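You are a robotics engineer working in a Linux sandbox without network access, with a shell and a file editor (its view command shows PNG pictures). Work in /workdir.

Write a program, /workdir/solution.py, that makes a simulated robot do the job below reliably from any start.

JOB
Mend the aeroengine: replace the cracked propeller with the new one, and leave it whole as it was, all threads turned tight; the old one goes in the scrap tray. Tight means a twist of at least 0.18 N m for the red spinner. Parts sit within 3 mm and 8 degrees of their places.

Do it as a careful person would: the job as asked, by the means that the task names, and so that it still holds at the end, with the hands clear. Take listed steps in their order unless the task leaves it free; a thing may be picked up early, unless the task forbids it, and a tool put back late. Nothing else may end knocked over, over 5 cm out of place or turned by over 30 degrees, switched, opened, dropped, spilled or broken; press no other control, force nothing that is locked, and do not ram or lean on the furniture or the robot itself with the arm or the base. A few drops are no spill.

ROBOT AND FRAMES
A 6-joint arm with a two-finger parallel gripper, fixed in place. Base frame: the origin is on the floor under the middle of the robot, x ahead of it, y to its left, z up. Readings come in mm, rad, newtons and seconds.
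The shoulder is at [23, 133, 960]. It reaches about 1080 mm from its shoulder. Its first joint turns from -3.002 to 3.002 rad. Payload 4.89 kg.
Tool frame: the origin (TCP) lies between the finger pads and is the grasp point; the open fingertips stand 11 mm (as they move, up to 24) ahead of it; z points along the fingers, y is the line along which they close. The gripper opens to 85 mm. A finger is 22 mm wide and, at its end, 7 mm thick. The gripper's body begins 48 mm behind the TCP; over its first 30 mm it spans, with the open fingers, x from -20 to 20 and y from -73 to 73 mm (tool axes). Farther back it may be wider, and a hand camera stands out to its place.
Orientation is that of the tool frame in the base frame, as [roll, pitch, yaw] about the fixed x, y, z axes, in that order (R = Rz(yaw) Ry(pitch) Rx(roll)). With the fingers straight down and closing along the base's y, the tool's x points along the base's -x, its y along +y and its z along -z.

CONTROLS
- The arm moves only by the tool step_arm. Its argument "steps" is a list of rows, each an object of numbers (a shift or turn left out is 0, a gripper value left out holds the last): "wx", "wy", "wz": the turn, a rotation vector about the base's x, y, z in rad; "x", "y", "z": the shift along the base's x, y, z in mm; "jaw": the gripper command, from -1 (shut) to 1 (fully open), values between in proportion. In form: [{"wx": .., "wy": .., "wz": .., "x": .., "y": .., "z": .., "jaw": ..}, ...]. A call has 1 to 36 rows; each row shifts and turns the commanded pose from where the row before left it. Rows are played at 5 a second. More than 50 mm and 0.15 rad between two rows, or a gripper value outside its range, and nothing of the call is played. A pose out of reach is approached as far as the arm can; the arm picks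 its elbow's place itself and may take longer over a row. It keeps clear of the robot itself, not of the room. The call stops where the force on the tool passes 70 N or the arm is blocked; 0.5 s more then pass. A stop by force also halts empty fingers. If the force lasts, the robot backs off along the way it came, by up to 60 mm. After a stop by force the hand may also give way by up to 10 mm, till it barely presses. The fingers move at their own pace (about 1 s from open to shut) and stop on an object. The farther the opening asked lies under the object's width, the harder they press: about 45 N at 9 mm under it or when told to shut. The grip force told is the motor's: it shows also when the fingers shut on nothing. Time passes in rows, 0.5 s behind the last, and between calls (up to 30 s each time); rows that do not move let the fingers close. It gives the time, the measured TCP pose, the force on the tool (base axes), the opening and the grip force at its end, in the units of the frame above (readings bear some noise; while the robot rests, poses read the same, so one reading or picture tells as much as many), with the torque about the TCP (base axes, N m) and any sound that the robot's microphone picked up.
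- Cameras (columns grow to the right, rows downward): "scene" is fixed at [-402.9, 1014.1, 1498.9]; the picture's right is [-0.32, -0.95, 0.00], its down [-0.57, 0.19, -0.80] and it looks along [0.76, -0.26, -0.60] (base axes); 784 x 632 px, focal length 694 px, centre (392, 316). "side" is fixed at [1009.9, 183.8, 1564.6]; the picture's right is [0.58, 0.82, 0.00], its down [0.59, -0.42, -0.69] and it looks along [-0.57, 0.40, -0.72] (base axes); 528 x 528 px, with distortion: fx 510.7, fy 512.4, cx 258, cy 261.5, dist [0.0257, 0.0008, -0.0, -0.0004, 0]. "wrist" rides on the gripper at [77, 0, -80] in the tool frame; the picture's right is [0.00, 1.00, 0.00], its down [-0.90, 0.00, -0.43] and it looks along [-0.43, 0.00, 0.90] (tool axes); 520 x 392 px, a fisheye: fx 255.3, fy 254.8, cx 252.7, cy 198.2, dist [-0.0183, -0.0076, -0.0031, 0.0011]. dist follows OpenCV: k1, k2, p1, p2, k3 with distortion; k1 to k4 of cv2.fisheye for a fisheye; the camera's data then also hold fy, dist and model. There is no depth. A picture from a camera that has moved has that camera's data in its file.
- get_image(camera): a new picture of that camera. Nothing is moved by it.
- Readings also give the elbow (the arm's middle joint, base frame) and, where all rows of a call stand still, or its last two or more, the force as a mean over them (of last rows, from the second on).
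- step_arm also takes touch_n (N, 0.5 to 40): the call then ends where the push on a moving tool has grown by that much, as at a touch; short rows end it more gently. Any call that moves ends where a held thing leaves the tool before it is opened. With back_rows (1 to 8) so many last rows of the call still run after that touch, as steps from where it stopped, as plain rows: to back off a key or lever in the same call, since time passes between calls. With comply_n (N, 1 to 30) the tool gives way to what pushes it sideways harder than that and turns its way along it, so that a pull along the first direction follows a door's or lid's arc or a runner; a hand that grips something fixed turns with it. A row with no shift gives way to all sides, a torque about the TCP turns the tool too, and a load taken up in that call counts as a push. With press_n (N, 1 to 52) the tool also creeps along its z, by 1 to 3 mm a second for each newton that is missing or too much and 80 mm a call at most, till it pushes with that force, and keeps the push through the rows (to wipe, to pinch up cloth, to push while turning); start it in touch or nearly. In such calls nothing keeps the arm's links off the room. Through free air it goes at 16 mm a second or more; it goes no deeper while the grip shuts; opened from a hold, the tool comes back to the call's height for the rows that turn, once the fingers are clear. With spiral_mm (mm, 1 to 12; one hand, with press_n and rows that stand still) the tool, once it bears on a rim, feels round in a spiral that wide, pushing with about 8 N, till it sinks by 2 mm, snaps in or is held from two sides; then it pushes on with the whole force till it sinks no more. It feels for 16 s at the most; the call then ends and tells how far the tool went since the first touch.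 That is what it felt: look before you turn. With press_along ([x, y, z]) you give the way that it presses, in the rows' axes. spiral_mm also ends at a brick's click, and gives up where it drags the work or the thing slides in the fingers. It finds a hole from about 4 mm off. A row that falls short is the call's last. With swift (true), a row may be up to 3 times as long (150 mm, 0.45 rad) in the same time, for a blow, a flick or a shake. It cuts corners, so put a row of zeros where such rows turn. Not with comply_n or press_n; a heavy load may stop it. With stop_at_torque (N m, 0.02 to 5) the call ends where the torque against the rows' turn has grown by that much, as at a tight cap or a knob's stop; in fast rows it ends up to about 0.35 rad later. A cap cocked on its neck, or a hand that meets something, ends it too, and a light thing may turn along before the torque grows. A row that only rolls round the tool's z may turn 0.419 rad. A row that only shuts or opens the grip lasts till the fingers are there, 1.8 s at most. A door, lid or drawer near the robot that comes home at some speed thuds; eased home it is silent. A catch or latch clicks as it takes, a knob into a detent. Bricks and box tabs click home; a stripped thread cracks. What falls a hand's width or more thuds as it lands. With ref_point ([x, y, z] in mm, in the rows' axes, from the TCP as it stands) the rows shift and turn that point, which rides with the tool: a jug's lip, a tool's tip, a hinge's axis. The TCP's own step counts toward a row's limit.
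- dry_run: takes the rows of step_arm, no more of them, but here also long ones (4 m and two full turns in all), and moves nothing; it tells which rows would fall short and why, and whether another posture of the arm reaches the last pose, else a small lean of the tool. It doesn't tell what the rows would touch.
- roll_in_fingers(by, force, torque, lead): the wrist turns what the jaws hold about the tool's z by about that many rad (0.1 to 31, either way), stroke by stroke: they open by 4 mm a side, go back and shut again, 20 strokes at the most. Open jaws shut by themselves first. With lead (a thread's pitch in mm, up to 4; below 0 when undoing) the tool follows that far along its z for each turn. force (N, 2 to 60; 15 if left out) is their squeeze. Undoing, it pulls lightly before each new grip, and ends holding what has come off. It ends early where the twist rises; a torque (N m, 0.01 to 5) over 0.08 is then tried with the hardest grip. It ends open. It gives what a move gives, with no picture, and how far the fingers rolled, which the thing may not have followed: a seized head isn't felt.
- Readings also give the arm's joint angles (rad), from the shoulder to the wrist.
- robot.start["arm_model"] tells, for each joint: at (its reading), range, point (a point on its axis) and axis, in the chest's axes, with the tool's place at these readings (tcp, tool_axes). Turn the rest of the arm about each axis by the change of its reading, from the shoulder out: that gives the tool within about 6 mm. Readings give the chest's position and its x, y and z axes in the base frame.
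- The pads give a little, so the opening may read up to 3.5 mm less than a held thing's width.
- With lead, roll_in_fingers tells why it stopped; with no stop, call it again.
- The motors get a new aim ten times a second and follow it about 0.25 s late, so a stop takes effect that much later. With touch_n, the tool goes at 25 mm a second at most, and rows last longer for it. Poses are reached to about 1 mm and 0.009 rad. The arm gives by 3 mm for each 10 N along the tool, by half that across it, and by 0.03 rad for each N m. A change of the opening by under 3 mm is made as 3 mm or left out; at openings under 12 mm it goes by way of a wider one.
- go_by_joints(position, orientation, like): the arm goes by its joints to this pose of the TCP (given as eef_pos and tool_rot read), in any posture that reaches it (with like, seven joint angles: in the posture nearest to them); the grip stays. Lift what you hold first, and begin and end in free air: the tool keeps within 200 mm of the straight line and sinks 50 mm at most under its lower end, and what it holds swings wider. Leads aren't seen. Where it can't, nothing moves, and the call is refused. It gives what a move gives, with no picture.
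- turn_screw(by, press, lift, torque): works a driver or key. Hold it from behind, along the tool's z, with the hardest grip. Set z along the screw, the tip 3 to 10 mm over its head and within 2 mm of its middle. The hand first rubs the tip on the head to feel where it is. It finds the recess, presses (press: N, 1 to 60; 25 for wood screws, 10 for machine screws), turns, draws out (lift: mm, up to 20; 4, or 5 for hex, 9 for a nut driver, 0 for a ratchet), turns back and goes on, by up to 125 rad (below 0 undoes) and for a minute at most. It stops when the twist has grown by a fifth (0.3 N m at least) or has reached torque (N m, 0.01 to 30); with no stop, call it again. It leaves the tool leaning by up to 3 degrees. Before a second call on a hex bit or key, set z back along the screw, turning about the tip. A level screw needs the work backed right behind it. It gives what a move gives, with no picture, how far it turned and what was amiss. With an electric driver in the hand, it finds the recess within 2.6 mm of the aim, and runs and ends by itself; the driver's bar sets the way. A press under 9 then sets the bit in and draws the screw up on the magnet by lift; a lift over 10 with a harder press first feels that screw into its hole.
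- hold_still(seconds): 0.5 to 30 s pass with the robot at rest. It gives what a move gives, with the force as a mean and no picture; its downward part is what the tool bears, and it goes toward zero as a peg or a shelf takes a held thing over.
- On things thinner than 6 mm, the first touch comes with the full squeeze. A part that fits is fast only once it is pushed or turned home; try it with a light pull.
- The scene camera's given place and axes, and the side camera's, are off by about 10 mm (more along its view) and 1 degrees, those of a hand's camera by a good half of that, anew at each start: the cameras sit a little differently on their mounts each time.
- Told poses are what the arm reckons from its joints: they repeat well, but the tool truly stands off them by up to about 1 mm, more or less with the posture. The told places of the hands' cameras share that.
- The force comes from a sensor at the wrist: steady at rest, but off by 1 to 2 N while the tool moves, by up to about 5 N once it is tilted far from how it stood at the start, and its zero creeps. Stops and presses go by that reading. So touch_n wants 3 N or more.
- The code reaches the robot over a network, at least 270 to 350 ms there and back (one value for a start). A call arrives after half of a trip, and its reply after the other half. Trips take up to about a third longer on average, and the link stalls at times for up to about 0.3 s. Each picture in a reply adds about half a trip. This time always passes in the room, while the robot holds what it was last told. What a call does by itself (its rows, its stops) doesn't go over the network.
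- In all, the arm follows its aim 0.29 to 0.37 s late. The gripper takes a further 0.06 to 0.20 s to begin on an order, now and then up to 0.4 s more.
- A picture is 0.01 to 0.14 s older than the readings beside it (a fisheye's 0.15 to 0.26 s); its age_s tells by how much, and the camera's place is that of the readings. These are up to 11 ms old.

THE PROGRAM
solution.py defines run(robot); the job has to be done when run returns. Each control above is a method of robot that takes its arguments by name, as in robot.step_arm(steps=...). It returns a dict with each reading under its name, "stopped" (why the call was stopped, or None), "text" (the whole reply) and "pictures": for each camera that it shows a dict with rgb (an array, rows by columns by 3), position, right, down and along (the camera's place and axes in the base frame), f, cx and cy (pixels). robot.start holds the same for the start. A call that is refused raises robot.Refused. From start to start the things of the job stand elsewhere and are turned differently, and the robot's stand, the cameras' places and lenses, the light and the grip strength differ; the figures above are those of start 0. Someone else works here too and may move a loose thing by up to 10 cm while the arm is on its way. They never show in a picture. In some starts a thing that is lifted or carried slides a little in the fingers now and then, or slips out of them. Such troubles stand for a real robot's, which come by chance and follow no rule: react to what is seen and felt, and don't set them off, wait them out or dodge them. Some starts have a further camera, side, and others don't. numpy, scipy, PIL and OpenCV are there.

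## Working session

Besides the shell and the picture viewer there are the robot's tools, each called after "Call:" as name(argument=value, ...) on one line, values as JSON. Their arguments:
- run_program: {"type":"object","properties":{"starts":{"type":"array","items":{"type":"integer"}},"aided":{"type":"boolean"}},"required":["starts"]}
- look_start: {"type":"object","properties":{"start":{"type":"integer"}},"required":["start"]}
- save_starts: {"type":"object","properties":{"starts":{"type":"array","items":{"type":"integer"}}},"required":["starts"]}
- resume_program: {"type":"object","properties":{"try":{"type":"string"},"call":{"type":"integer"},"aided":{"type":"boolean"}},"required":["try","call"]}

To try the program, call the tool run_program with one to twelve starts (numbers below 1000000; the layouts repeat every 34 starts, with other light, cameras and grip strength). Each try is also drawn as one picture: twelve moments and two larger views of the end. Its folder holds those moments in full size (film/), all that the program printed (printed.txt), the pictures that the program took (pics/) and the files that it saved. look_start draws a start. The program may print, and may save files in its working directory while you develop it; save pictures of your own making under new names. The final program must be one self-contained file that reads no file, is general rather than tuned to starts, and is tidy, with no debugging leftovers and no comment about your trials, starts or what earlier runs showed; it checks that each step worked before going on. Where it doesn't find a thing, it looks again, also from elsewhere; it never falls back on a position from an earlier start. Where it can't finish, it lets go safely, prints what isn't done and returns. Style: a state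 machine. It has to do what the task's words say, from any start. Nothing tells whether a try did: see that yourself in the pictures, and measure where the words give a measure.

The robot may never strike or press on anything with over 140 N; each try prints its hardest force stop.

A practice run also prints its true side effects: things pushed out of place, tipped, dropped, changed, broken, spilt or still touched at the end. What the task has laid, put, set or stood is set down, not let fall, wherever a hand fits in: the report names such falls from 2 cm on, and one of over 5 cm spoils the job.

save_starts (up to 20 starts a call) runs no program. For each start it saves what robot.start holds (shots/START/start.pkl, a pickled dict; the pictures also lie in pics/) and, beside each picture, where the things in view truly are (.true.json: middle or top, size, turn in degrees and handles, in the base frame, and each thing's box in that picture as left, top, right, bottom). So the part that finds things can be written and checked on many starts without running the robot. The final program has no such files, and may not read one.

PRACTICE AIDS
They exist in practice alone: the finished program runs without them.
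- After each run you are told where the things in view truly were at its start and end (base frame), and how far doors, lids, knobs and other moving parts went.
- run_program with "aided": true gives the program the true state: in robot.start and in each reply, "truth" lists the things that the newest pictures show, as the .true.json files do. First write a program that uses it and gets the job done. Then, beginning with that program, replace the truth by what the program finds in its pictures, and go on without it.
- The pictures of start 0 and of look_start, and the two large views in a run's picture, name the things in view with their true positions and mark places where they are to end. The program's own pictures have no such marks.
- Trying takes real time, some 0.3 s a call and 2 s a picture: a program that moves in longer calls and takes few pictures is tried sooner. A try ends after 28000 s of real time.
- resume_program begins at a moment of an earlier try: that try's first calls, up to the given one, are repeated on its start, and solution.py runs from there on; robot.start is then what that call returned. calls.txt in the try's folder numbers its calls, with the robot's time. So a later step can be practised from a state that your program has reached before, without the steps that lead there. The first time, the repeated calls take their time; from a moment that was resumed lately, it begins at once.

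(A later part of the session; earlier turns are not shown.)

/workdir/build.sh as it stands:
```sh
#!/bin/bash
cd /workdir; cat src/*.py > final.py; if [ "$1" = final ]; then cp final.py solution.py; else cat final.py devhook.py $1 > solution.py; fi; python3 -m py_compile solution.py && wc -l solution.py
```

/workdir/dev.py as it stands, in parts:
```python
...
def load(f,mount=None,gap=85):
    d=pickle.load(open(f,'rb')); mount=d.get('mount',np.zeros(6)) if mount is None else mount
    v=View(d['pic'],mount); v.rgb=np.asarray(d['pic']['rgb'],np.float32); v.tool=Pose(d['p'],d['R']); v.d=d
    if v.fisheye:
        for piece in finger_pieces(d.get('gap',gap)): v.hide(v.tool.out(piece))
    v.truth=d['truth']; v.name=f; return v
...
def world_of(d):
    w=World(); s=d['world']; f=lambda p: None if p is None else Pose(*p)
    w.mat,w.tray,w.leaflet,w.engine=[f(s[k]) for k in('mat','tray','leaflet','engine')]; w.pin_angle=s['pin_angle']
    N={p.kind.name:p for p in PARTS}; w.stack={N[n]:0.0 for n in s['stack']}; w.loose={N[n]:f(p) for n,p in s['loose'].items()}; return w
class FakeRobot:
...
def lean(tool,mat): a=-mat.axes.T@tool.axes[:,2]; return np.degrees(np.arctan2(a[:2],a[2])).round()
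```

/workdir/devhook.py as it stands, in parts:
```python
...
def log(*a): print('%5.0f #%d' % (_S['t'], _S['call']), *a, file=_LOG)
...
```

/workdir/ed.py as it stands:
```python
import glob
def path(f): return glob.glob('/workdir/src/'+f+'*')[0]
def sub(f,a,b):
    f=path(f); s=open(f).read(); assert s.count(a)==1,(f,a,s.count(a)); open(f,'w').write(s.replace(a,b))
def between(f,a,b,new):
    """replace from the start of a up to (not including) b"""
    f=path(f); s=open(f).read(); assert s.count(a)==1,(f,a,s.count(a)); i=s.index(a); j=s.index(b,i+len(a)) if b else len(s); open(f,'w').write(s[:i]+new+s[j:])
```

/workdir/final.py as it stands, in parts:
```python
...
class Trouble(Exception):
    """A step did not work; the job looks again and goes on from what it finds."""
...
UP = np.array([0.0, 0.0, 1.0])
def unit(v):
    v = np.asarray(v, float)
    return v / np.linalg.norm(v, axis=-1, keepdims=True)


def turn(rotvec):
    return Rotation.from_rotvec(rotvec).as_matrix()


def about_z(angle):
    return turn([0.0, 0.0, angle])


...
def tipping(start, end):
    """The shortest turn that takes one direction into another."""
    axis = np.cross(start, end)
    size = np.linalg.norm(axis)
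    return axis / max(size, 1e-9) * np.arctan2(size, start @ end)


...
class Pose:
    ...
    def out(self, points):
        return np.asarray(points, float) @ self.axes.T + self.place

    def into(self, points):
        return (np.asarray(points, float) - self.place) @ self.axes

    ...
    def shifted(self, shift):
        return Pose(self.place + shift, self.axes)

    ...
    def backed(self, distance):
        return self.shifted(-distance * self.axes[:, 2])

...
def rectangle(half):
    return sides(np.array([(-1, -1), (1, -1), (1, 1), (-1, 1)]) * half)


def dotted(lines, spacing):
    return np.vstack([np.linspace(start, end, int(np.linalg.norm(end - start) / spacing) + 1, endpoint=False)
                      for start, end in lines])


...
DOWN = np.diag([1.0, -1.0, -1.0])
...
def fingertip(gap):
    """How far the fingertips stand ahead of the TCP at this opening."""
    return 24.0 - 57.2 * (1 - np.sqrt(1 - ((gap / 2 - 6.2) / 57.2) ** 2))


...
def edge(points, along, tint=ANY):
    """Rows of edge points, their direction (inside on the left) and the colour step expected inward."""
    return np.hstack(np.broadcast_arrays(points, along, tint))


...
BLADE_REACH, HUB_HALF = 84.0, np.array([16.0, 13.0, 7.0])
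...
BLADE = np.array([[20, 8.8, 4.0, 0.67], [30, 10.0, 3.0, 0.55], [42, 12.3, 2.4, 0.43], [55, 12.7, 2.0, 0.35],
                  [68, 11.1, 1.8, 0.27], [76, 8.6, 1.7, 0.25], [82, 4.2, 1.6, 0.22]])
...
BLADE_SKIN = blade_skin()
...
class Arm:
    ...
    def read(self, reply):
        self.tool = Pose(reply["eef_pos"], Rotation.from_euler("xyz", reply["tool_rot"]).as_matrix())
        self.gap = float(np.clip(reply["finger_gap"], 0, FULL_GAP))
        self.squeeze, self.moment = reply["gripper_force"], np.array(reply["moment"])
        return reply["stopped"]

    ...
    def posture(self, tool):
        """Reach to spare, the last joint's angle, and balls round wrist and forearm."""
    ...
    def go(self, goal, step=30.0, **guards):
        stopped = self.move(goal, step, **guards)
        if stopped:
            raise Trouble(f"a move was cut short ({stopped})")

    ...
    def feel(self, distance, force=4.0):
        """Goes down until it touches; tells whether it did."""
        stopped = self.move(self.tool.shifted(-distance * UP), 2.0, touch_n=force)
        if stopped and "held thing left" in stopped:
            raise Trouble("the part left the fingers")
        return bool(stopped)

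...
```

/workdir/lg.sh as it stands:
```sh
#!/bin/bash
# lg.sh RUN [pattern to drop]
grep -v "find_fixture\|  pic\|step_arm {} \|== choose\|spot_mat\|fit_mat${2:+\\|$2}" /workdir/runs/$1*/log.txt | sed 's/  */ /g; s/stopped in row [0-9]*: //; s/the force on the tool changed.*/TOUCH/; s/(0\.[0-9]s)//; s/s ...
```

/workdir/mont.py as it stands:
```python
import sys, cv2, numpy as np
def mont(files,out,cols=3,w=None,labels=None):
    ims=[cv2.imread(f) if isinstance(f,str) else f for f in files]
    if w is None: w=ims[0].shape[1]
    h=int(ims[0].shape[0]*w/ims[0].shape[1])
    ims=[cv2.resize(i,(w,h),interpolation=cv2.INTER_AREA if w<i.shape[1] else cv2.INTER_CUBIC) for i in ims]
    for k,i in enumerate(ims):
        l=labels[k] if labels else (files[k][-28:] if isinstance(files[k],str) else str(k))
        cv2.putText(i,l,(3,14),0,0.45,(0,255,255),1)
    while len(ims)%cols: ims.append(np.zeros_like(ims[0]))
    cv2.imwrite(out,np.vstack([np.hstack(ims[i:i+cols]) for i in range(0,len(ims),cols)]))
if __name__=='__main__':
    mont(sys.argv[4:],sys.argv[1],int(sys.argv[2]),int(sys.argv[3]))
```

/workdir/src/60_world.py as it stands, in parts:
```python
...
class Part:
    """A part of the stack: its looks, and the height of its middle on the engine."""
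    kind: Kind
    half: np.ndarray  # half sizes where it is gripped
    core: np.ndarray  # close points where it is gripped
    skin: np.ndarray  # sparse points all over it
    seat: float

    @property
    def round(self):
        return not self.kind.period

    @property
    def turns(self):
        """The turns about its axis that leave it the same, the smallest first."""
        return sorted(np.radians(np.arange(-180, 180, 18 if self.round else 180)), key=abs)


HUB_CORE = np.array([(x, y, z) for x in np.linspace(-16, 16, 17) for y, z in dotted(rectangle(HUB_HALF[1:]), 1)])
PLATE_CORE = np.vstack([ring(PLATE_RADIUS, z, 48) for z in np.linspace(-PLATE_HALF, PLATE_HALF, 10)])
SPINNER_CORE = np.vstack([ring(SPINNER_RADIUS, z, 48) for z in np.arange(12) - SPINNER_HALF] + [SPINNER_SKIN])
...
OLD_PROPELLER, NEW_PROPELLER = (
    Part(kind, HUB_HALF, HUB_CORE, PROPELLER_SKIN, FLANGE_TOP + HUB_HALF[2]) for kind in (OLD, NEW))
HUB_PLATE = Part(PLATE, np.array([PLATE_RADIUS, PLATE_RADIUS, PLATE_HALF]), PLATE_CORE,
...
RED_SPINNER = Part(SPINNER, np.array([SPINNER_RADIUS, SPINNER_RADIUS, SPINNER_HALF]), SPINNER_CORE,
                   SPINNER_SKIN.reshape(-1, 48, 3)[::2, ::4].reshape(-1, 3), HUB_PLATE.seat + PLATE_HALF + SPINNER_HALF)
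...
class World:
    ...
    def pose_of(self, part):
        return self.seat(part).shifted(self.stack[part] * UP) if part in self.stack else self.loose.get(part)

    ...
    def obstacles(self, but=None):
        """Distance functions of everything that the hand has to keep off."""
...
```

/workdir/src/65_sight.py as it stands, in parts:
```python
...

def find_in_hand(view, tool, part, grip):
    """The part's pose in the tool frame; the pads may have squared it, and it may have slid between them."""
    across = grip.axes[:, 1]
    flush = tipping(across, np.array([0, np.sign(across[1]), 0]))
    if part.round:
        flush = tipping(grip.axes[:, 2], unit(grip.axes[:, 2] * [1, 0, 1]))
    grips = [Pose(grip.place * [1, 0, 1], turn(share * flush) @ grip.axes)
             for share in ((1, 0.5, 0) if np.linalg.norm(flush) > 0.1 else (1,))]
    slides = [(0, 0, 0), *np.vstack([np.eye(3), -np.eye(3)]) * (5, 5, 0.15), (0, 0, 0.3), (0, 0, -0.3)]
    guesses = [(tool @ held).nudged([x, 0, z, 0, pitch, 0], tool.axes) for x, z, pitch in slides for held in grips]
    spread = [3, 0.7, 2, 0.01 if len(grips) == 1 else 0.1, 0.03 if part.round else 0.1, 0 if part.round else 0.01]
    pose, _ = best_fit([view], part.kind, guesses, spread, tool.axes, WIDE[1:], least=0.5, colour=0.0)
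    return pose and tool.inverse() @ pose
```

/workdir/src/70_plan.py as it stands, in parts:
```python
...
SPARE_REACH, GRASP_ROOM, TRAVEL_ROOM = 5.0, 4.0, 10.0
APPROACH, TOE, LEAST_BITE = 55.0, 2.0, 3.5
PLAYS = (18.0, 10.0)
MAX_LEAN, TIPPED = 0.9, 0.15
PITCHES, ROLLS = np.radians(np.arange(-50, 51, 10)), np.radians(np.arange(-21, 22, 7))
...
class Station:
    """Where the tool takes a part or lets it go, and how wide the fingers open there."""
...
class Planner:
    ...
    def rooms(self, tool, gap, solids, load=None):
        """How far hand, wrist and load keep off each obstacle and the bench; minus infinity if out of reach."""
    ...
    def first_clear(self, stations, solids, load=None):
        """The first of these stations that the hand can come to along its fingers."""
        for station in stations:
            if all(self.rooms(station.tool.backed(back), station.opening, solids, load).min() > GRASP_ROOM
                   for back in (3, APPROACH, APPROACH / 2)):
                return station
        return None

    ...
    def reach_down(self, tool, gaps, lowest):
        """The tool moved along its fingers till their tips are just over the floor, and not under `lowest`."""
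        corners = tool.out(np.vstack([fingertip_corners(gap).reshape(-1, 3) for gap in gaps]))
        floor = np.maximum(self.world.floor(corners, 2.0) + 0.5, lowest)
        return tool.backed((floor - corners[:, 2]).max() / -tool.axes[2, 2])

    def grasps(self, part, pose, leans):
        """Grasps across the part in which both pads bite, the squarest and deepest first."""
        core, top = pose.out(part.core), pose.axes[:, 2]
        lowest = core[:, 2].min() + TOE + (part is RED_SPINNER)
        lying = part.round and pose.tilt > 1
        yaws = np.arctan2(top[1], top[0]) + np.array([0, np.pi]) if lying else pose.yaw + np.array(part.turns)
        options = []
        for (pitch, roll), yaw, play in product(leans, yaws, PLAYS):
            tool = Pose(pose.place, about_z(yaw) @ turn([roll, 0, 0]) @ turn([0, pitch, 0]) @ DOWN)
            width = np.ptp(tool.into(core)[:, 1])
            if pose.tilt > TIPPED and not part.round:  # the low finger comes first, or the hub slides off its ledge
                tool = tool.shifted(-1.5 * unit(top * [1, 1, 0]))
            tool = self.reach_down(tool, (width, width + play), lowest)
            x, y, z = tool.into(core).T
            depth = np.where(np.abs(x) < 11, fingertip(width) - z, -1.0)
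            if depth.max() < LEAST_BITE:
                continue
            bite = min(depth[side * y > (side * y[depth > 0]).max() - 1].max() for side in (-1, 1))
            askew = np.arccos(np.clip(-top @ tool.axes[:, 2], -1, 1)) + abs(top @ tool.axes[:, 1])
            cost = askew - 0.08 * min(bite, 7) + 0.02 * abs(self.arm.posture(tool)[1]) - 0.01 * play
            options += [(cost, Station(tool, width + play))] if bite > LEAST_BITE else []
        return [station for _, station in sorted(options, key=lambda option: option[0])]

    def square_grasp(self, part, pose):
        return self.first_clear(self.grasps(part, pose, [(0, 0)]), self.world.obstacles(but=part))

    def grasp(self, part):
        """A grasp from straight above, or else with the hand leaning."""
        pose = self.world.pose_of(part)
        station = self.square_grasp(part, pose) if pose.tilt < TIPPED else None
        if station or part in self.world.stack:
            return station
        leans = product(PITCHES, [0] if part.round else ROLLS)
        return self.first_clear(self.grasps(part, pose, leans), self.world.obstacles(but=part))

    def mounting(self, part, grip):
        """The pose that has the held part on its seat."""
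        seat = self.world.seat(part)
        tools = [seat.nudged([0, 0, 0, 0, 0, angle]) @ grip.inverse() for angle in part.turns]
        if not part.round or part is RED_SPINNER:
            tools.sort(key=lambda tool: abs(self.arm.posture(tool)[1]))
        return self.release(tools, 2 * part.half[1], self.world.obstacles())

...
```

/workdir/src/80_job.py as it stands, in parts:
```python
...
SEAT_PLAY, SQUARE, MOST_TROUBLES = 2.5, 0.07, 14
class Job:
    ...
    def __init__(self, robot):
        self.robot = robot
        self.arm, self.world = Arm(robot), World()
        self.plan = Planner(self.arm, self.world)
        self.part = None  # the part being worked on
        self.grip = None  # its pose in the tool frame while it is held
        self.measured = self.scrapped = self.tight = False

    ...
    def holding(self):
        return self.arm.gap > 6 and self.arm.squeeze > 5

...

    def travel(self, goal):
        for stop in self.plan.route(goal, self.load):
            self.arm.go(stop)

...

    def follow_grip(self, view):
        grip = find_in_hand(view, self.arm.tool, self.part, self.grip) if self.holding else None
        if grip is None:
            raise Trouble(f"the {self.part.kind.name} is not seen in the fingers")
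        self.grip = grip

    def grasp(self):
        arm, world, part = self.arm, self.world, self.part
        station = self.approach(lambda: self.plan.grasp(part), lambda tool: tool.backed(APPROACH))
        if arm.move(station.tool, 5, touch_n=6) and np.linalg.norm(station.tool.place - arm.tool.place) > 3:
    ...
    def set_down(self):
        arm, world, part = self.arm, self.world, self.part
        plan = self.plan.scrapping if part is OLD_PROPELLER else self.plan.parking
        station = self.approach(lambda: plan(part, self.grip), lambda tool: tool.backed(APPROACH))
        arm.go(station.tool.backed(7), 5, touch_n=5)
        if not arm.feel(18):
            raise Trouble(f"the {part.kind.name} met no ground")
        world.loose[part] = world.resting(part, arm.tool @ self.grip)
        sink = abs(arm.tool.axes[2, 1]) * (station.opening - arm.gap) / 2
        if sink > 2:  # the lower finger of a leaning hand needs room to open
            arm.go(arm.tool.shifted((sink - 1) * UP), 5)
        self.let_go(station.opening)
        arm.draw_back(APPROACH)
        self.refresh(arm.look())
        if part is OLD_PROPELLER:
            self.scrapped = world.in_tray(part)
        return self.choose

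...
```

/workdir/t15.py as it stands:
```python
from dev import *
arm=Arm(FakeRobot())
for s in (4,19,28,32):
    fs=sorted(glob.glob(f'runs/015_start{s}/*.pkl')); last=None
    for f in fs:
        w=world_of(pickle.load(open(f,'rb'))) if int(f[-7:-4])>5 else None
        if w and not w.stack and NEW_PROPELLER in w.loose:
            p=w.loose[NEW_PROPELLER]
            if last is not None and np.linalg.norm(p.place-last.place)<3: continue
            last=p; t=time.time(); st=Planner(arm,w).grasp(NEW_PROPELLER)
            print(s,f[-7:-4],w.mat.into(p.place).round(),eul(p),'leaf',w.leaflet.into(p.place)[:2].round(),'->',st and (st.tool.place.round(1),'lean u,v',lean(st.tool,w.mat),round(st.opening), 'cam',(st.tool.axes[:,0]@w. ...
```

```bash
cd /workdir && cat > t16.py <<'E'
from dev import *
arm=Arm(FakeRobot())
for s,n in ((4,19),(4,23),(19,18),(19,34),(28,17)):
    w=world_of(pickle.load(open(f'runs/015_start{s}/{n:03d}.pkl','rb'))); p=w.loose[NEW_PROPELLER]; pl=Planner(arm,w)
    sts=pl.grasps(NEW_PROPELLER,p,product(PITCHES,ROLLS)); so=w.obstacles(but=NEW_PROPELLER); names=['foot','case','flange','shaft']+['cyl']*7+['tray']*4+['leaf']+['part']*(len(so)-16)+['bench']
    print(s,n,len(sts), 'rolls with bite', sorted({(lean(st.tool,w.mat)[0]) for st in sts if abs(lean(st.tool,w.mat)[1])<3}), 'pitches',sorted({int(round(lean(st.tool,w.mat)[1]/10)) for st in sts}))
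    R=[]
    for st in sts:
        r=np.min([pl.rooms(st.tool.backed(b),st.opening,so) for b in (3,27,55)],0); R.append((r.min(),names[r.argmin()],lean(st.tool,w.mat),round(st.opening),(st.tool.axes[:,0]@w.mat.axes[:,1]).round(),round(arm.posture(st.tool)[1],2)))
    for r in sorted(R,key=lambda r:-r[0])[:4]: print('    %.1f'%r[0],*r[1:])
    print('    inf:',sum(np.isinf(r[0]) for r in R), {(r[4],r[5]) for r in R[:12] if np.isinf(r[0])})
E
python3 t16.py | sed 's/np.float64//g; s/  */ /g'
```

```text
4 19 116 rolls with bite [(-21.0), (-14.0), (-7.0)] pitches [-5, -4, -3, -2, -1, 0, 1, 2, 3, 4, 5]
 -0.2 leaf [ -9. -40.] 39 -1.0 -0.32
 -0.2 leaf [ -9. -40.] 39 1.0 2.83
 -1.9 leaf [ -9. -40.] 47 -1.0 -0.32
 -1.9 leaf [ -9. -40.] 47 1.0 2.83
 inf: 50 {((-1.0), (-0.44))}
4 23 132 rolls with bite [(-7.0), (0.0), (7.0)] pitches [-5, -4, -3, -2, -1, 0, 1, 2, 3, 4, 5]
 -9.2 leaf [ 4. -50.] 38 -1.0 -0.41
 -9.2 leaf [ 4. -50.] 38 1.0 2.73
 -10.9 leaf [ 5. -40.] 38 -1.0 -0.43
 -10.9 leaf [ 5. -40.] 38 1.0 2.72
 inf: 48 set()
19 18 132 rolls with bite [(-21.0), (-14.0), (-7.0)] pitches [-5, -4, -3, -2, -1, 0, 1, 2, 3, 4, 5]
 -12.1 leaf [-10. -50.] 48 -1.0 -0.11
 -12.2 leaf [-10. -50.] 40 -1.0 -0.11
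 -14.1 leaf [ -9. -40.] 40 -1.0 -0.16
 -17.1 leaf [-17. -51.] 47 -1.0 -0.04
 inf: 93 {((1.0), (2.77)), ((1.0), (2.85)), ((-1.0), (-0.37))}
19 34 64 rolls with bite [(-7.0), (0.0)] pitches [-4, -3, -2, -1, 0, 1, 2, 3, 4]
 -13.3 leaf [ 2. -30.] 36 -1.0 -0.1
 -14.5 leaf [ -4. -40.] 38 -1.0 -0.05
 -14.6 leaf [ -4. -40.] 46 -1.0 -0.05
 -15.8 leaf [ 2. -30.] 44 -1.0 -0.1
 inf: 44 {((1.0), (3.04)), ((1.0), (3.05)), ((1.0), (3.0))}
28 17 176 rolls with bite [(-21.0), (-14.0), (-7.0), (0.0)] pitches [-5, -4, -3, -2, -1, 0, 1, 2, 3, 4, 5]
 14.1 leaf [ 0. -20.] 40 -1.0 -0.34
 14.1 leaf [ 0. -20.] 40 1.0 2.8
 12.9 leaf [ 0. -20.] 48 -1.0 -0.34
 12.9 leaf [ 0. -20.] 48 1.0 2.8
 inf: 134 {((-1.0), (-0.47)), ((1.0), (2.7)), ((1.0), (2.74)), ((-1.0), (-0.4)), ((-1.0), (-0.44)), ((1.0), (2.67))}
```

```bash
cd /workdir && python3 - <<'E'
from ed import *
sub('60_world','''HUB_CORE = np.array([(x, y, z) for x in np.linspace(-16, 16, 17) for y, z in dotted(rectangle(HUB_HALF[1:]), 1)])
''','''PROPELLER_CORE = np.vstack([BLADE_SKIN.reshape(-1, 3)] + [
    (x, y, z) for x in np.linspace(-16, 16, 17) for y, z in dotted(rectangle(HUB_HALF[1:]), 1)])
''')
sub('60_world','HUB_HALF, HUB_CORE, PROP','HUB_HALF, PROPELLER_CORE, PROP')
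between('70_plan','    def grasps(','    def square_grasp','''    def pinch(self, part, pose, tool, play, on_blade):
        """The grasp along this tool pose, and how deep the pads bite."""
        core = pose.out(part.core)
        x, y, _ = tool.into(core).T
        width = np.ptp(y[np.abs(x) < 11])
        lowest = -np.inf if on_blade else core[:, 2].min() + TOE + (part is RED_SPINNER)
        tool = self.reach_down(tool, (0 if on_blade else width, width + play), lowest)
        depth = np.where(np.abs(x) < 11, fingertip(width) - tool.into(core)[:, 2], -1.0)
        if on_blade or depth.max() <= 0:  # a blade turns on edge between the pads
            return Station(tool, width + play), depth.max() / 2
        bites = [depth[side * y > (side * y[depth > 0]).max() - 0.5].max() for side in (-1, 1)]
        return Station(tool, width + play), min(bites)

    def grasps(self, part, pose, leans, along=0.0):
        """Grasps across the part, `along` from its middle, the squarest and deepest first."""
        top = pose.axes[:, 2]
        lying = part.round and pose.tilt > 1
        yaws = np.arctan2(top[1], top[0]) + np.array([0, np.pi]) if lying else pose.yaw + np.array(part.turns)
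        options = []
        for (pitch, roll), yaw, play in product(leans, yaws, PLAYS):
            tool = Pose(pose.out([along, 0, 0]), about_z(yaw) @ turn([roll, 0, 0]) @ turn([0, pitch, 0]) @ DOWN)
            if pose.tilt > TIPPED and not part.round:  # the low finger comes first, or the hub slides off its ledge
                tool = tool.shifted(-1.5 * unit(top * [1, 1, 0]))
            station, bite = self.pinch(part, pose, tool, play, along != 0)
            askew = np.arccos(np.clip(-top @ tool.axes[:, 2], -1, 1)) + abs(top @ tool.axes[:, 1])
            cost = askew - 0.08 * min(bite, 7) + 0.02 * abs(self.arm.posture(tool)[1]) - 0.01 * play
            options += [(cost, station)] if bite > LEAST_BITE else []
        return [station for _, station in sorted(options, key=lambda option: option[0])]

''')
between('70_plan','    def grasp(self','    def mounting','''    def grasp(self, part):
        """A grasp from straight above, or else with the hand leaning, or else by a blade."""
        pose, solids = self.world.pose_of(part), self.world.obstacles(but=part)
        station = self.square_grasp(part, pose) if pose.tilt < TIPPED else None
        if part in self.world.stack:
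            return station
        leans = list(product(PITCHES, [0] if part.round else ROLLS))
        station = station or self.first_clear(self.grasps(part, pose, leans), solids)
        for along in [] if part.round else np.array([48, -48, 62, -62]) * np.sign(pose.axes[:, 0] @ -pose.place):
            station = station or self.first_clear(self.grasps(part, pose, product(PITCHES, [0]), along), solids)
        return station

''')
sub('65_sight','def find_in_hand','''def squeezed(part, grip, gap):
    """The part's pose in the tool frame once the pads have centred it; they turn a blade on edge."""
    along = grip.into([0, 0, fingertip(gap)])[0]
    axes = grip.axes
    if not part.round and abs(along) > BLADE[1, 0] and gap < 10:
        pitch = np.sign(along) * np.interp(abs(along), BLADE[:, 0], BLADE[:, 3])
        chord = axes @ [0, np.cos(pitch), np.sin(pitch)]
        axes = turn(tipping(chord, np.sign(chord[2]) * np.abs(unit(np.cross(axes[:, 0], [0, 1, 0]))[2]) ** 0
                            * unit(np.cross(axes[:, 0], [0, 1, 0])) * np.sign(axes[0, 0]))) @ axes
    return Pose(grip.place * [1, 0, 1], axes)


def find_in_hand''')
sub('65_sight','''        axes = turn(tipping(chord, np.sign(chord[2]) * np.abs(unit(np.cross(axes[:, 0], [0, 1, 0]))[2]) ** 0
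                            * unit(np.cross(axes[:, 0], [0, 1, 0])) * np.sign(axes[0, 0]))) @ axes
''','''        axes = turn(tipping(chord, unit(chord * [1, 0, 1]))) @ axes
''')
sub('80_job','        self.grip = grip\n        self.scrapped','        self.grip = squeezed(part, grip, arm.gap)\n        self.scrapped')
between('80_job','    def follow_grip','    def grasp(self','''    def follow_grip(self, view):
        if not self.holding:
            raise Trouble(f"the {self.part.kind.name} left the fingers")
        grip = find_in_hand(view, self.arm.tool, self.part, self.grip)
        self.grip = grip or self.grip
        self.held_well = grip is not None and grip.tilt < SQUARE and abs(grip.place[0]) < 9 and \\
            grip.place[2] < fingertip(self.arm.gap) + 0.5

''')
between('80_job','''    @property
    def held_well''','    def travel','')
sub('80_job','self.measured = self.scrapped = self.tight = False','self.measured = self.held_well = self.scrapped = self.tight = False')
sub('80_job','return self.arm.gap > 6 and','return self.arm.gap > 1.5 and')
sub('80_job','''        arm.go(station.tool.backed(7), 5, touch_n=5)
        if not arm.feel(18):''','''        arm.go(station.tool.backed(16), 5, touch_n=5)
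        arm.go(Pose(station.tool.place + 14 * UP, station.tool.axes), 5, touch_n=5) if False else None
        if not arm.feel(30):''')
sub('80_job','''        arm.go(Pose(station.tool.place + 14 * UP, station.tool.axes), 5, touch_n=5) if False else None
''','')
sub('80_job','arm.go(station.tool.backed(16), 5, touch_n=5)','arm.go(station.tool.shifted(14 * UP), 5, touch_n=5)')
E
./build.sh; python3 t15.py | sed 's/array//g; s/  */ /g; s/np.float64//'; for s in 4 19 28; do grep -n 'grasp new' runs/015_start$s/log.txt | head -1 | cut -c1-40; done
```

```text
1527 solution.py
4 019 [-282. -31. 4.] [-39. -0.3 42. ] leaf [70. 82.] -> (([264. , 710.3, 813.5]), 'lean u,v', ([0., 0.]), 31, 'cam', (-1.0)) 0.2
4 023 [-308. -16. -2.] [ 0. 0. 41.8] leaf [43. 94.] -> (([239.5, 726.7, 804.5]), 'lean u,v', ([ -3., -50.]), 34, 'cam', (1.0)) 0.3
19 018 [-283. -30. 3.] [-29.8 -2.7 41. ] leaf [49. 69.] -> (([410.8, 708.4, 815.9]), 'lean u,v', ([ -1., -20.]), 34, 'cam', (-1.0)) 0.2
19 023 [-285. -29. 5.] [-1.4 -3.8 45.9] leaf [47. 69.] -> None 0.3
19 024 [-290. -30. 0.] [-1.9 -0. 49.3] leaf [42. 69.] -> None 0.2
19 034 [-292. -29. -2.] [ 0. 0. 47.9] leaf [40. 70.] -> None 0.2
28 017 [-286. 80. 3.] [-25.9 -0.1 44.2] leaf [ 90. 171.] -> (([361.1, 895.3, 813.9]), 'lean u,v', ([ 0., -40.]), 48, 'cam', (-1.0)) 0.1
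28 025 [-298. 78. 5.] [-1.6 0. 40.8] leaf [ 77. 170.] -> (([358.3, 909.1, 816.9]), 'lean u,v', ([ 6., -20.]), 38, 'cam', (-1.0)) 0.1
28 026 [-304. 78. 3.] [-3.3 0.8 40.5] leaf [ 72. 170.] -> None 0.3
28 027 [-305. 82. -2.] [ 0. 0. 40.8] leaf [ 71. 174.] -> (([359.7, 918.9, 811.8]), 'lean u,v', ([ 6., -10.]), 46, 'cam', (-1.0)) 0.1
28 031 [-249. -11. 7.] [-0. 0. 39.6] leaf [119. 77.] -> (([332.7, 819.8, 814. ]), 'lean u,v', ([0., 0.]), 44, 'cam', (-1.0)) 0.0
32 017 [-280. 22. 4.] [-33.3 -2.8 42.7] leaf [ 99. 121.] -> (([297.1, 811.2, 811.3]), 'lean u,v', ([-7., 1.]), 48, 'cam', (-1.0)) 0.1
32 023 [-228. -20. 7.] [ 0. 0. -137.8] leaf [154. 83.] -> (([307.3, 744.8, 815. ]), 'lean u,v', ([0., 0.]), 36, 'cam', (-1.0)) 0.0
133:  312 #95    grasp new propeller -> 
134:  311 #98    grasp new propeller -> 
131:  301 #99    grasp new propeller -> 
```

```bash
cd /workdir && python3 - <<'E'
from ed import *
between('70_plan','    def grasps(','    def square_grasp','''    def grasps(self, part, pose, leans, offsets=(0,)):
        """Grasps across the part, at these offsets from its middle; the squarest and deepest come first."""
        top = pose.axes[:, 2]
        lying, tipped = part.round and pose.tilt > 1, not part.round and pose.tilt > TIPPED
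        yaws = np.arctan2(top[1], top[0]) + np.array([0, np.pi]) if lying else pose.yaw + np.array(part.turns)
        options = []
        for (pitch, roll), yaw, play, offset in product(leans, yaws, PLAYS, offsets):
            if offset and roll:
                continue
            tool = Pose(pose.out([offset, 0, 0]), about_z(yaw) @ turn([roll, 0, 0]) @ turn([0, pitch, 0]) @ DOWN)
            if tipped:  # the low finger has to come first, or the hub slides off its ledge
                tool = tool.shifted(-1.5 * unit(top * [1, 1, 0]))
            station, bite = self.pinch(part, pose, tool, play, offset != 0)
            bite *= np.cos(pitch)
            askew = np.arccos(np.clip(-top @ tool.axes[:, 2], -1, 1)) + abs(top @ tool.axes[:, 1])
            cost = askew - 0.2 * min(bite, 7) + 0.02 * abs(self.arm.posture(tool)[1]) - 0.01 * play
            cost += abs(offset) / 100 + (bool(offset) != tipped)
            options += [(cost, station)] if bite > LEAST_BITE else []
        return [station for _, station in sorted(options, key=lambda option: option[0])]

''')
between('70_plan','    def grasp(self','    def mounting','''    def grasp(self, part):
        """A grasp from straight above, or else with the hand leaning, or by a blade."""
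        pose = self.world.pose_of(part)
        station = self.square_grasp(part, pose) if pose.tilt < TIPPED else None
        if station or part in self.world.stack:
            return station
        rolls, offsets = ([0], [0]) if part.round else (ROLLS, (0, 48, -48, 62, -62))
        return self.first_clear(self.grasps(part, pose, product(PITCHES, rolls), offsets), self.world.obstacles(but=part))

''')
sub('70_plan','55.0, 2.0, 3.5','55.0, 2.0, 3.0')
E
./build.sh; python3 t15.py | sed 's/array//g; s/  */ /g; s/np.float64//'
```

```text
1528 solution.py
4 019 [-282. -31. 4.] [-39. -0.3 42. ] leaf [70. 82.] -> (([264. , 710.3, 813.5]), 'lean u,v', ([0., 0.]), 31, 'cam', (-1.0)) 0.2
4 023 [-308. -16. -2.] [ 0. 0. 41.8] leaf [43. 94.] -> (([232.5, 720.5, 806. ]), 'lean u,v', ([ -2., -40.]), 42, 'cam', (-1.0)) 0.4
19 018 [-283. -30. 3.] [-29.8 -2.7 41. ] leaf [49. 69.] -> (([410.8, 708.4, 815.9]), 'lean u,v', ([ -1., -20.]), 34, 'cam', (-1.0)) 0.2
19 023 [-285. -29. 5.] [-1.4 -3.8 45.9] leaf [47. 69.] -> (([408.8, 704.3, 813.6]), 'lean u,v', ([0., 0.]), 33, 'cam', (-1.0)) 0.3
19 024 [-290. -30. 0.] [-1.9 -0. 49.3] leaf [42. 69.] -> None 0.2
19 034 [-292. -29. -2.] [ 0. 0. 47.9] leaf [40. 70.] -> None 0.2
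28 017 [-286. 80. 3.] [-25.9 -0.1 44.2] leaf [ 90. 171.] -> (([403. , 936. , 805.9]), 'lean u,v', ([ 0., -30.]), 43, 'cam', (-1.0)) 0.2
28 025 [-298. 78. 5.] [-1.6 0. 40.8] leaf [ 77. 170.] -> (([361.7, 912.3, 815.6]), 'lean u,v', ([ 6., -10.]), 46, 'cam', (-1.0)) 0.2
28 026 [-304. 78. 3.] [-3.3 0.8 40.5] leaf [ 72. 170.] -> None 0.3
28 027 [-305. 82. -2.] [ 0. 0. 40.8] leaf [ 71. 174.] -> (([359.7, 918.9, 811.8]), 'lean u,v', ([ 6., -10.]), 46, 'cam', (-1.0)) 0.2
28 031 [-249. -11. 7.] [-0. 0. 39.6] leaf [119. 77.] -> (([332.7, 819.8, 814. ]), 'lean u,v', ([0., 0.]), 44, 'cam', (-1.0)) 0.0
32 017 [-280. 22. 4.] [-33.3 -2.8 42.7] leaf [ 99. 121.] -> (([263.4, 777.1, 813.6]), 'lean u,v', ([0., 0.]), 33, 'cam', (-1.0)) 0.2
32 023 [-228. -20. 7.] [ 0. 0. -137.8] leaf [154. 83.] -> (([307.3, 744.8, 815. ]), 'lean u,v', ([0., 0.]), 36, 'cam', (-1.0)) 0.0
```

Call:
run_program(starts=[4,19,28,32], aided=true)

```text
start 4: the program ran to its end; ended at 674 s after 216 calls; force stops 0; side effects: none; picture: runs/016_start4/film.png
truly, at the start (base frame, mm): model aeroengine middle [522.0, 535.0, 850.0], turned -7.0 degrees; new propeller middle [299.0, 743.0, 794.0], turned 43.0 degrees; hub plate middle [521.0, 533.0, 895.0], turned -7.0 degrees; red spinner middle [521.0, 533.0, 918.0], turned -7.0 degrees; cracked propeller middle [521.0, 533.0, 884.0], turned -7.0 degrees; scrap tray top [672.0, 407.0, 793.0], turned -45.0 degrees; teal project board middle [517.0, 563.0, 784.0], turned -45.0 degrees
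truly, at the end (base frame, mm): model aeroengine middle [521.0, 535.0, 850.0], turned -7.0 degrees; new propeller middle [521.0, 533.0, 884.0], turned 173.0 degrees; hub plate middle [521.0, 534.0, 895.0], turned -7.0 degrees; red spinner middle [521.0, 533.0, 918.0], turned 117.0 degrees; cracked propeller middle [674.0, 404.0, 800.0], turned 45.0 degrees; scrap tray top [672.0, 407.0, 793.0], turned -45.0 degrees; scrap tray middle [672.0, 407.0, 801.0], turned -45.0 degrees; teal project board middle [517.0, 563.0, 784.0], turned -45.0 degrees; pencil middle [725.0, 689.0, 784.0], turned 43.0 degrees; magnifying glass middle [849.0, 636.0, 789.0], turned 25.0 degrees; steel parts dish middle [636.0, 771.0, 801.0], turned -45.0 degrees
truly, parts that move: timer dial turns from 0 (shut) to 355 (open) degrees: 0 at the start, 0 to 0 on the way, 0 at the end; right mouse button turns from 0 (shut) to 2 (open) degrees: -0 at the start, -0 to -0 on the way, -0 at the end; scroll wheel turns from 0 (shut) to 360 (open) degrees: 0 at the start, 0 to 0 on the way, 0 at the end; left mouse button turns from 0 (shut) to 2 (open) degrees: -0 at the start, -0 to -0 on the way, -0 at the end; nipper handle turns from 0 (shut) to 18 (open) degrees: -0 at the start, -0 to -0 on the way, -0 at the end
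The new propeller is on, the spinner is tight and the cracked propeller lies in the tray.

start 19: the program ran to its end; ended at 637 s after 207 calls; force stops 0; side effects: none; picture: runs/016_start19/film.png
truly, at the start (base frame, mm): model aeroengine middle [644.0, 611.0, 850.0], turned -97.0 degrees; new propeller middle [453.0, 747.0, 793.0], turned -138.0 degrees; hub plate middle [643.0, 611.0, 895.0], turned -97.0 degrees; red spinner middle [643.0, 611.0, 918.0], turned -97.0 degrees; cracked propeller middle [643.0, 611.0, 884.0], turned -97.0 degrees; scrap tray top [823.0, 406.0, 793.0], turned -46.0 degrees
truly, at the end (base frame, mm): model aeroengine middle [644.0, 611.0, 850.0], turned -97.0 degrees; new propeller middle [642.0, 611.0, 884.0], turned -97.0 degrees; hub plate middle [642.0, 611.0, 895.0], turned -97.0 degrees; red spinner middle [643.0, 611.0, 918.0], turned 54.0 degrees; cracked propeller middle [824.0, 407.0, 800.0], turned -136.0 degrees; scrap tray top [823.0, 406.0, 793.0], turned -46.0 degrees; scrap tray middle [823.0, 406.0, 801.0], turned -46.0 degrees; teal project board middle [670.0, 564.0, 784.0], turned -46.0 degrees; pencil middle [866.0, 690.0, 784.0], turned 43.0 degrees; magnifying glass middle [990.0, 637.0, 789.0], turned 25.0 degrees; steel parts dish middle [778.0, 771.0, 801.0], turned -45.0 degrees
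truly, parts that move: timer dial turns from 0 (shut) to 355 (open) degrees: 0 at the start, 0 to 0 on the way, 0 at the end; right mouse button turns from 0 (shut) to 2 (open) degrees: -0 at the start, -0 to -0 on the way, -0 at the end; left mouse button turns from 0 (shut) to 2 (open) degrees: -0 at the start, -0 to -0 on the way, -0 at the end; scroll wheel turns from 0 (shut) to 360 (open) degrees: 0 at the start, 0 to 0 on the way, 0 at the end; tweezer leg turns from 0 (shut) to 6 (open) degrees: -0 at the start, -0 to -0 on the way, -0 at the end
The new propeller is on, the spinner is tight and the cracked propeller lies in the tray.

start 28: the program ran to its end; ended at 733 s after 267 calls; force stops 0; side effects: none; picture: runs/016_start28/film.png
truly, at the start (base frame, mm): model aeroengine middle [434.0, 696.0, 850.0], turned -85.0 degrees; new propeller middle [374.0, 910.0, 792.0], turned 44.0 degrees; hub plate middle [432.0, 696.0, 895.0], turned -85.0 degrees; red spinner middle [432.0, 696.0, 918.0], turned -85.0 degrees; cracked propeller middle [432.0, 696.0, 884.0], turned -85.0 degrees; scrap tray top [667.0, 490.0, 793.0], turned -46.0 degrees
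truly, at the end (base frame, mm): model aeroengine middle [433.0, 696.0, 850.0], turned -86.0 degrees; new propeller middle [432.0, 696.0, 884.0], turned -86.0 degrees; hub plate middle [432.0, 696.0, 895.0], turned -85.0 degrees; red spinner middle [431.0, 696.0, 918.0], turned 78.0 degrees; cracked propeller middle [667.0, 490.0, 800.0], turned -136.0 degrees; scrap tray top [667.0, 490.0, 793.0], turned -46.0 degrees; scrap tray middle [667.0, 490.0, 801.0], turned -46.0 degrees; teal project board middle [514.0, 648.0, 784.0], turned -46.0 degrees; pencil middle [725.0, 760.0, 784.0], turned 43.0 degrees; magnifying glass middle [849.0, 707.0, 789.0], turned 25.0 degrees; steel parts dish middle [636.0, 841.0, 801.0], turned -45.0 degrees
truly, parts that move: timer dial turns from 0 (shut) to 355 (open) degrees: 0 at the start, 0 to 0 on the way, 0 at the end; right mouse button turns from 0 (shut) to 2 (open) degrees: -0 at the start, -0 to -0 on the way, -0 at the end; left mouse button turns from 0 (shut) to 2 (open) degrees: -0 at the start, -0 to -0 on the way, -0 at the end; scroll wheel turns from 0 (shut) to 360 (open) degrees: 0 at the start, 0 to 0 on the way, 0 at the end; tweezer leg turns from 0 (shut) to 6 (open) degrees: -0 at the start, -0 to -0 on the way, -0 at the end; nipper handle turns from 0 (shut) to 18 (open) degrees: -0 at the start, -0 to -0 on the way, -0 at the end; turntable switch turns from 0 (shut) to 24 (open) degrees: -0 at the start, -0 to -0 on the way, -0 at the end
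The new propeller is on, the spinner is tight and the cracked propeller lies in the tray.

start 32: the program ran to its end; ended at 692 s after 226 calls; force stops 0; side effects: none; picture: runs/016_start32/film.png
truly, at the start (base frame, mm): model aeroengine middle [419.0, 661.0, 850.0], turned -10.0 degrees; new propeller middle [296.0, 811.0, 794.0], turned -137.0 degrees; hub plate middle [419.0, 660.0, 895.0], turned -10.0 degrees; red spinner middle [419.0, 660.0, 918.0], turned -10.0 degrees; cracked propeller middle [419.0, 660.0, 884.0], turned -10.0 degrees; scrap tray top [649.0, 454.0, 793.0], turned -43.0 degrees
truly, at the end (base frame, mm): model aeroengine middle [419.0, 661.0, 850.0], turned -11.0 degrees; new propeller middle [419.0, 660.0, 884.0], turned 169.0 degrees; hub plate middle [419.0, 659.0, 895.0], turned -7.0 degrees; red spinner middle [419.0, 660.0, 918.0], turned 110.0 degrees; cracked propeller middle [650.0, 452.0, 800.0], turned 46.0 degrees; scrap tray top [649.0, 454.0, 793.0], turned -43.0 degrees; scrap tray middle [649.0, 454.0, 801.0], turned -43.0 degrees; teal project board middle [488.0, 604.0, 784.0], turned -43.0 degrees; pencil middle [689.0, 725.0, 784.0], turned 43.0 degrees; magnifying glass middle [813.0, 672.0, 789.0], turned 25.0 degrees; steel parts dish middle [601.0, 806.0, 801.0], turned -45.0 degrees
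truly, parts that move: timer dial turns from 0 (shut) to 355 (open) degrees: 0 at the start, 0 to 0 on the way, 0 at the end; right mouse button turns from 0 (shut) to 2 (open) degrees: -0 at the start, -0 to -0 on the way, -0 at the end; scroll wheel turns from 0 (shut) to 360 (open) degrees: 0 at the start, 0 to 0 on the way, 0 at the end; left mouse button turns from 0 (shut) to 2 (open) degrees: -0 at the start, -0 to -0 on the way, -0 at the end; tweezer leg turns from 0 (shut) to 6 (open) degrees: -0 at the start, -0 to -0 on the way, -0 at the end
The new propeller is on, the spinner is tight and the cracked propeller lies in the tray.
```

```bash
cd /workdir && for s in 4 19 28 32; do echo "--- $s"; ./lg.sh 016_start$s 'find_loose [shc]\|== \|touch_n.: [57]' | awk '/grasp new/{f=1} /mounting new/{f=0} f' | sed 's/find_in_hand .* new propeller/in_hand/; s/new propeller //; s/parking P[^>]*>/parking/' | uniq -f2 | cut -c1-150 | head -$([ $s = 28 ] && echo 34 || echo 17); done
```

```text
--- 4
 318 #97 grasp -> S(P[264.8 710.3 813.4][-180. 0. -137.8] o31) 
 330 #103 find_loose -> P[300. 742.3 793.6][-38.7 -1.2 42.9] q0.32 q0.91 
 330 #103 grasp -> S(P[265.9 708.5 813.4][180. 0. -137.1] o32) 
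 337 #106 {'touch_n': 6} [265.7 708.5 813.4] gap 31.7 0.1  
 344 #110 TRUTH [300. 741. 851.] 43.0 64
 344 #110 in_hand P[-48. 0. 20.][112.5 1. -179.9] -> P[-50.4 -0.3 18.9][117. 5.9 -179.3] q0.19 q0.15 q0.46 q0.13 q0.14 q0.33 q0.09 q0.17 
 344 #110 parking S(P[433.2 743.6 812.6][128.5 -1.8 133.8] o44) (1.8s)
 351 #112 TRUTH [447. 689. 834.] -48.0 13
 351 #112 in_hand P[-50.4 -0.3 18.9][117. 5.9 -179.3] -> P[-52.8 -0.2 20.5][115.8 6.9 -179.5] q0.18 q0.10 q0.57 q0.21 q0.10 q0.54 q0.11 q0.14 
 351 #112 parking S(P[430.5 744.2 814.3][128.5 -2.2 134.1] o44) (1.9s)
 363 #116 {'touch_n': 4.0} [430.5 744.5 811.2] gap 5.7 32.9  TOUCH
 372 #121 TRUTH [473. 725. 796.] -62.0 0
 372 #121 find_loose -> P[472.1 724.7 796.2][0. 0. 117.6] q0.37 q0.38 q0.30 q0.38 q0.29 q0.48 q0.31 q0.81 
 372 #121 grasp -> S(P[472.1 724.7 814.8][180. 0. -62.4] o44) 
 380 #123 find_loose -> P[473. 725.3 796.2][0. 0. 118.] q0.83 
 380 #123 grasp -> S(P[473. 725.3 814.8][180. 0. -62.] o44) 
 388 #127 {'touch_n': 6} [473.2 725.9 814.7] gap 43.9 0.1  
--- 19
 310 #94 grasp -> S(P[410.8 709. 815.9][-180. 20. -139.2] o34) 
 321 #100 find_loose -> P[454.1 746.6 793.1][-29.4 -2.1 41.3] q0.43 q0.93 
 321 #100 grasp -> S(P[412.4 708. 815.9][-180. 20. -138.7] o35) 
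 330 #104 {'touch_n': 6} [412.6 708.4 816.2] gap 34.6 0.0  
 337 #108 TRUTH [439. 733. 845.] -139.0 64
 337 #108 in_hand P[-44.9 0. 41.2][112.5 -18.1 -179.9] -> None q0.12 q0.11 q0.34 q0.09 q0.07 q0.40 q0.11 q0.12 
 337 #108 parking S(P[468.7 695.2 822.4][128.7 5.8 -154.8] o44) (1.8s)
 342 #110 TRUTH [512. 703. 837.] -143.0 14
 342 #110 in_hand P[-44.9 0. 41.2][112.5 -18.1 -179.9] -> None q0.09 q0.10 q0.42 q0.12 q0.10 q0.46 q0.07 q0.10 
 342 #110 parking S(P[468.8 695.1 822.4][128.7 5.8 -154.6] o44) (1.7s)
 356 #115 {'touch_n': 4.0} [468.6 695. 819.8] gap 4.3 37.8  TOUCH
 364 #120 TRUTH [496. 737. 796.] -155.0 0
 364 #120 find_loose -> P[496.3 735.8 796.4][0. 0. 24.7] q0.31 q0.26 q0.35 q0.32 q0.33 q0.27 q0.28 q0.91 
 364 #120 grasp -> S(P[496.3 735.8 815. ][180. 0. -155.3] o44) 
 368 #122 find_loose -> P[496.2 736.4 796.4][0. 0. 24.9] q0.87 
 368 #122 grasp -> S(P[496.2 736.4 815. ][-180. 0. -155.1] o44) 
 376 #126 {'touch_n': 6} [496.1 737. 814.6] gap 43.9 0.0  
--- 28
 302 #96 grasp -> S(P[402.8 936.4 805.8][180. 30. -135.7] o43) 
 310 #100 find_loose -> P[373.2 909.8 790.6][-25.1 -0.6 44.3] q0.26 q0.90 
 310 #100 grasp -> S(P[402.6 936.3 805.8][-180. 30. -135.7] o43) 
 318 #104 {'touch_n': 6} [401.4 937.1 805.6] gap 45.6 0.1  
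 324 #108 TRUTH [354. 891. 839.] 45.0 25
 324 #108 in_hand P[41.5 0. -6.5][155.2 -29. -179.9] -> P[42. 0.1 -6.9][155.8 -29.2 179.5] q0.35 q0.32 q0.70 q0.27 q0.29 q0.38 q0.30 q0.39 
 324 #108 parking S(P[604.1 561.7 820.3][152.5 26.2 151.2] o44) (2.1s)
 335 #112 TRUTH [537. 566. 851.] -15.0 1
 335 #112 in_hand P[42. 0.1 -6.9][155.8 -29.2 179.5] -> P[42.1 0.2 -7. ][155.4 -29.6 179.5] q0.30 q0.39 q0.69 q0.27 q0.32 q0.34 q0.26 q0.30 
 335 #112 parking S(P[604.2 561.6 820.3][152. 26.4 151. ] o44) (1.9s)
 349 #117 {'touch_n': 4.0} [603.9 562.1 818.9] gap 24.8 43.4  TOUCH
 356 #122 TRUTH [572. 583. 796.] -10.0 0
 356 #122 find_loose -> P[571.3 582.6 795.3][-0. 0. -10.6] q0.84 
 356 #122 grasp -> S(P[618.5 573.8 812.5][180. 0. 169.4] o42) 
 359 #124 find_loose -> P[571.4 582.8 795.3][-0. 0. -10.4] q0.88 
 359 #124 grasp -> S(P[618.6 574.1 812.5][180. 0. 169.6] o42) 
 367 #128 {'touch_n': 6} [618.9 574.4 813.6] gap 44.0 0.1  
 374 #132 TRUTH [572. 583. 857.] -10.0 67
 374 #132 in_hand P[48.3 -0. 18. ][-112.4 -0.5 -179.7] -> P[45.7 0.5 15.5][-116.3 -0.1 179.6] q0.26 q0.30 q0.65 q0.24 q0.25 q0.29 q0.36 q0.31 
 374 #132 parking S(P[495.6 585.7 811.3][-128.4 0.4 -10. ] o44) (1.6s)
 386 #136 TRUTH [537. 544. 838.] 167.0 15
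 386 #136 in_hand P[45.7 0.5 15.5][-116.3 -0.1 179.6] -> P[46.5 0.5 13.8][-115.3 -0.4 179.4] q0.31 q0.34 q0.77 q0.30 q0.31 q0.54 q0.35 q0.45 
 386 #136 parking S(P[495.1 587.4 811.4][-128.4 0.6 -10.2] o44) (1.6s)
 399 #141 {'touch_n': 4.0} [495.4 587.6 810.4] gap 5.6 41.3  TOUCH
 407 #146 TRUTH [542. 589. 796.] 169.0 0
 407 #146 find_loose -> P[541.2 588.3 795.3][0. 0. 169.2] q0.84 
 407 #146 grasp -> S(P[541.7 590.8 816.3][-173. 0. 169.2] o46) 
 415 #148 find_loose -> P[541.4 588.8 795.3][0. 0. 169.1] q0.89 
 415 #148 grasp -> S(P[541.9 591.3 816.3][-173. 0. 169.1] o46) 
 422 #151 {'touch_n': 6} [541.9 591. 816.5] gap 44.0 0.1  
 428 #155 TRUTH [544. 595. 852.] 169.0 8
 428 #155 in_hand P[0. 0. 21.3][173.1 -0.1 0.2] -> P[0.1 0.7 20.3][-178.8 -0.5 0.1] q0.89 
--- 32
 315 #100 grasp -> S(P[262.4 778.7 813.6][-180. 0. -137.6] o34) 
 328 #106 find_loose -> P[297.6 811. 793.6][-32.5 -3.8 43. ] q0.37 q0.94 
 328 #106 grasp -> S(P[263.7 777.4 813.6][180. 0. -137.] o34) 
 334 #109 {'touch_n': 6} [263.3 777.2 813.8] gap 33.7 0.1  
 341 #113 TRUTH [299. 809. 850.] -137.0 64
 341 #113 in_hand P[-48.2 0. 19.9][112.4 4.1 -179.9] -> None q0.17 q0.17 q0.38 q0.14 q0.12 q0.37 q0.18 q0.10 
 341 #113 parking S(P[459.7 527.7 813.5][128.4 -1.3 148.7] o44) (1.8s)
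 352 #117 TRUTH [485. 478. 835.] 145.0 12
 352 #117 in_hand P[-48.2 0. 19.9][112.4 4.1 -179.9] -> P[-51.8 -0.2 22.9][115.3 8.9 -179.7] q0.18 q0.12 q0.49 q0.14 q0.13 q0.42 q0.10 q0.24 
 352 #117 parking S(P[456. 527.4 817.1][128.5 -3.1 148.6] o44) (1.9s)
 365 #121 {'touch_n': 4.0} [456. 527.6 812.2] gap 5.9 35.5  TOUCH
 373 #126 TRUTH [499. 516. 796.] 135.0 0
 373 #126 find_loose -> P[499.3 516.3 796.4][0. 0. 135.2] q0.27 q0.29 q0.55 q0.40 q0.33 q0.37 q0.26 q0.91 
 373 #126 grasp -> S(P[499.3 516.3 815. ][-180. 0. 135.2] o44) 
 378 #128 find_loose -> P[499.9 516.3 796.4][0. 0. 135.4] q0.88 
 378 #128 grasp -> S(P[499.9 516.3 815. ][180. 0. 135.4] o44) 
 387 #132 {'touch_n': 6} [499.6 516.6 814.5] gap 44.0 0.1  
```

```bash
cd /workdir && cat > t17.py <<'E'
from dev import *
import re
arm=Arm(FakeRobot())
n=int(re.findall(r'#124 +pic (\d+)',open('runs/016_start28/log.txt').read())[0])
w=world_of(pickle.load(open(f'runs/016_start28/{n:03d}.pkl','rb'))); p=w.loose[NEW_PROPELLER]; pl=Planner(arm,w)
print({k.kind.name:w.mat.into(v.place).round() for k,v in w.loose.items()}, w.mat.into(w.engine.place))
for st in pl.grasps(NEW_PROPELLER,p,[(0,0)]): print(st.opening, pl.rooms(st.tool.backed(3),st.opening,w.obstacles(but=NEW_PROPELLER)).round())
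E
python3 t17.py | sed 's/array//g; s/  */ /g'
```

```text
{'spinner': ([62., 31., 18.]), 'hub plate': ([ 88., -59., 4.]), 'cracked propeller': ([222., -1., 11.]), 'new propeller': ([87., -4., 7.])} [-91.6 -25.94 0. ]
44.00000000000006 [ 88. 67. 78. 87. 37. 74. 105. 126. 118. 93. 54. 135. 111. 55. 79. 358. 9. -1. 87. 89.]
44.00000000000007 [ 88. 111. 124. 132. 68. 74. 129. 157. 169. 146. 110. 119. 87. 55. 79. 403. 9. -1. 87. 89.]
36.00000000000006 [ 89. 67. 78. 87. 37. 75. 105. 126. 118. 93. 54. 137. 111. 57. 82. 358. 11. 3. 89. 89.]
36.00000000000007 [ 89. 111. 124. 132. 69. 75. 130. 158. 169. 146. 110. 119. 87. 57. 82. 403. 11. 3. 89. 89.]
```

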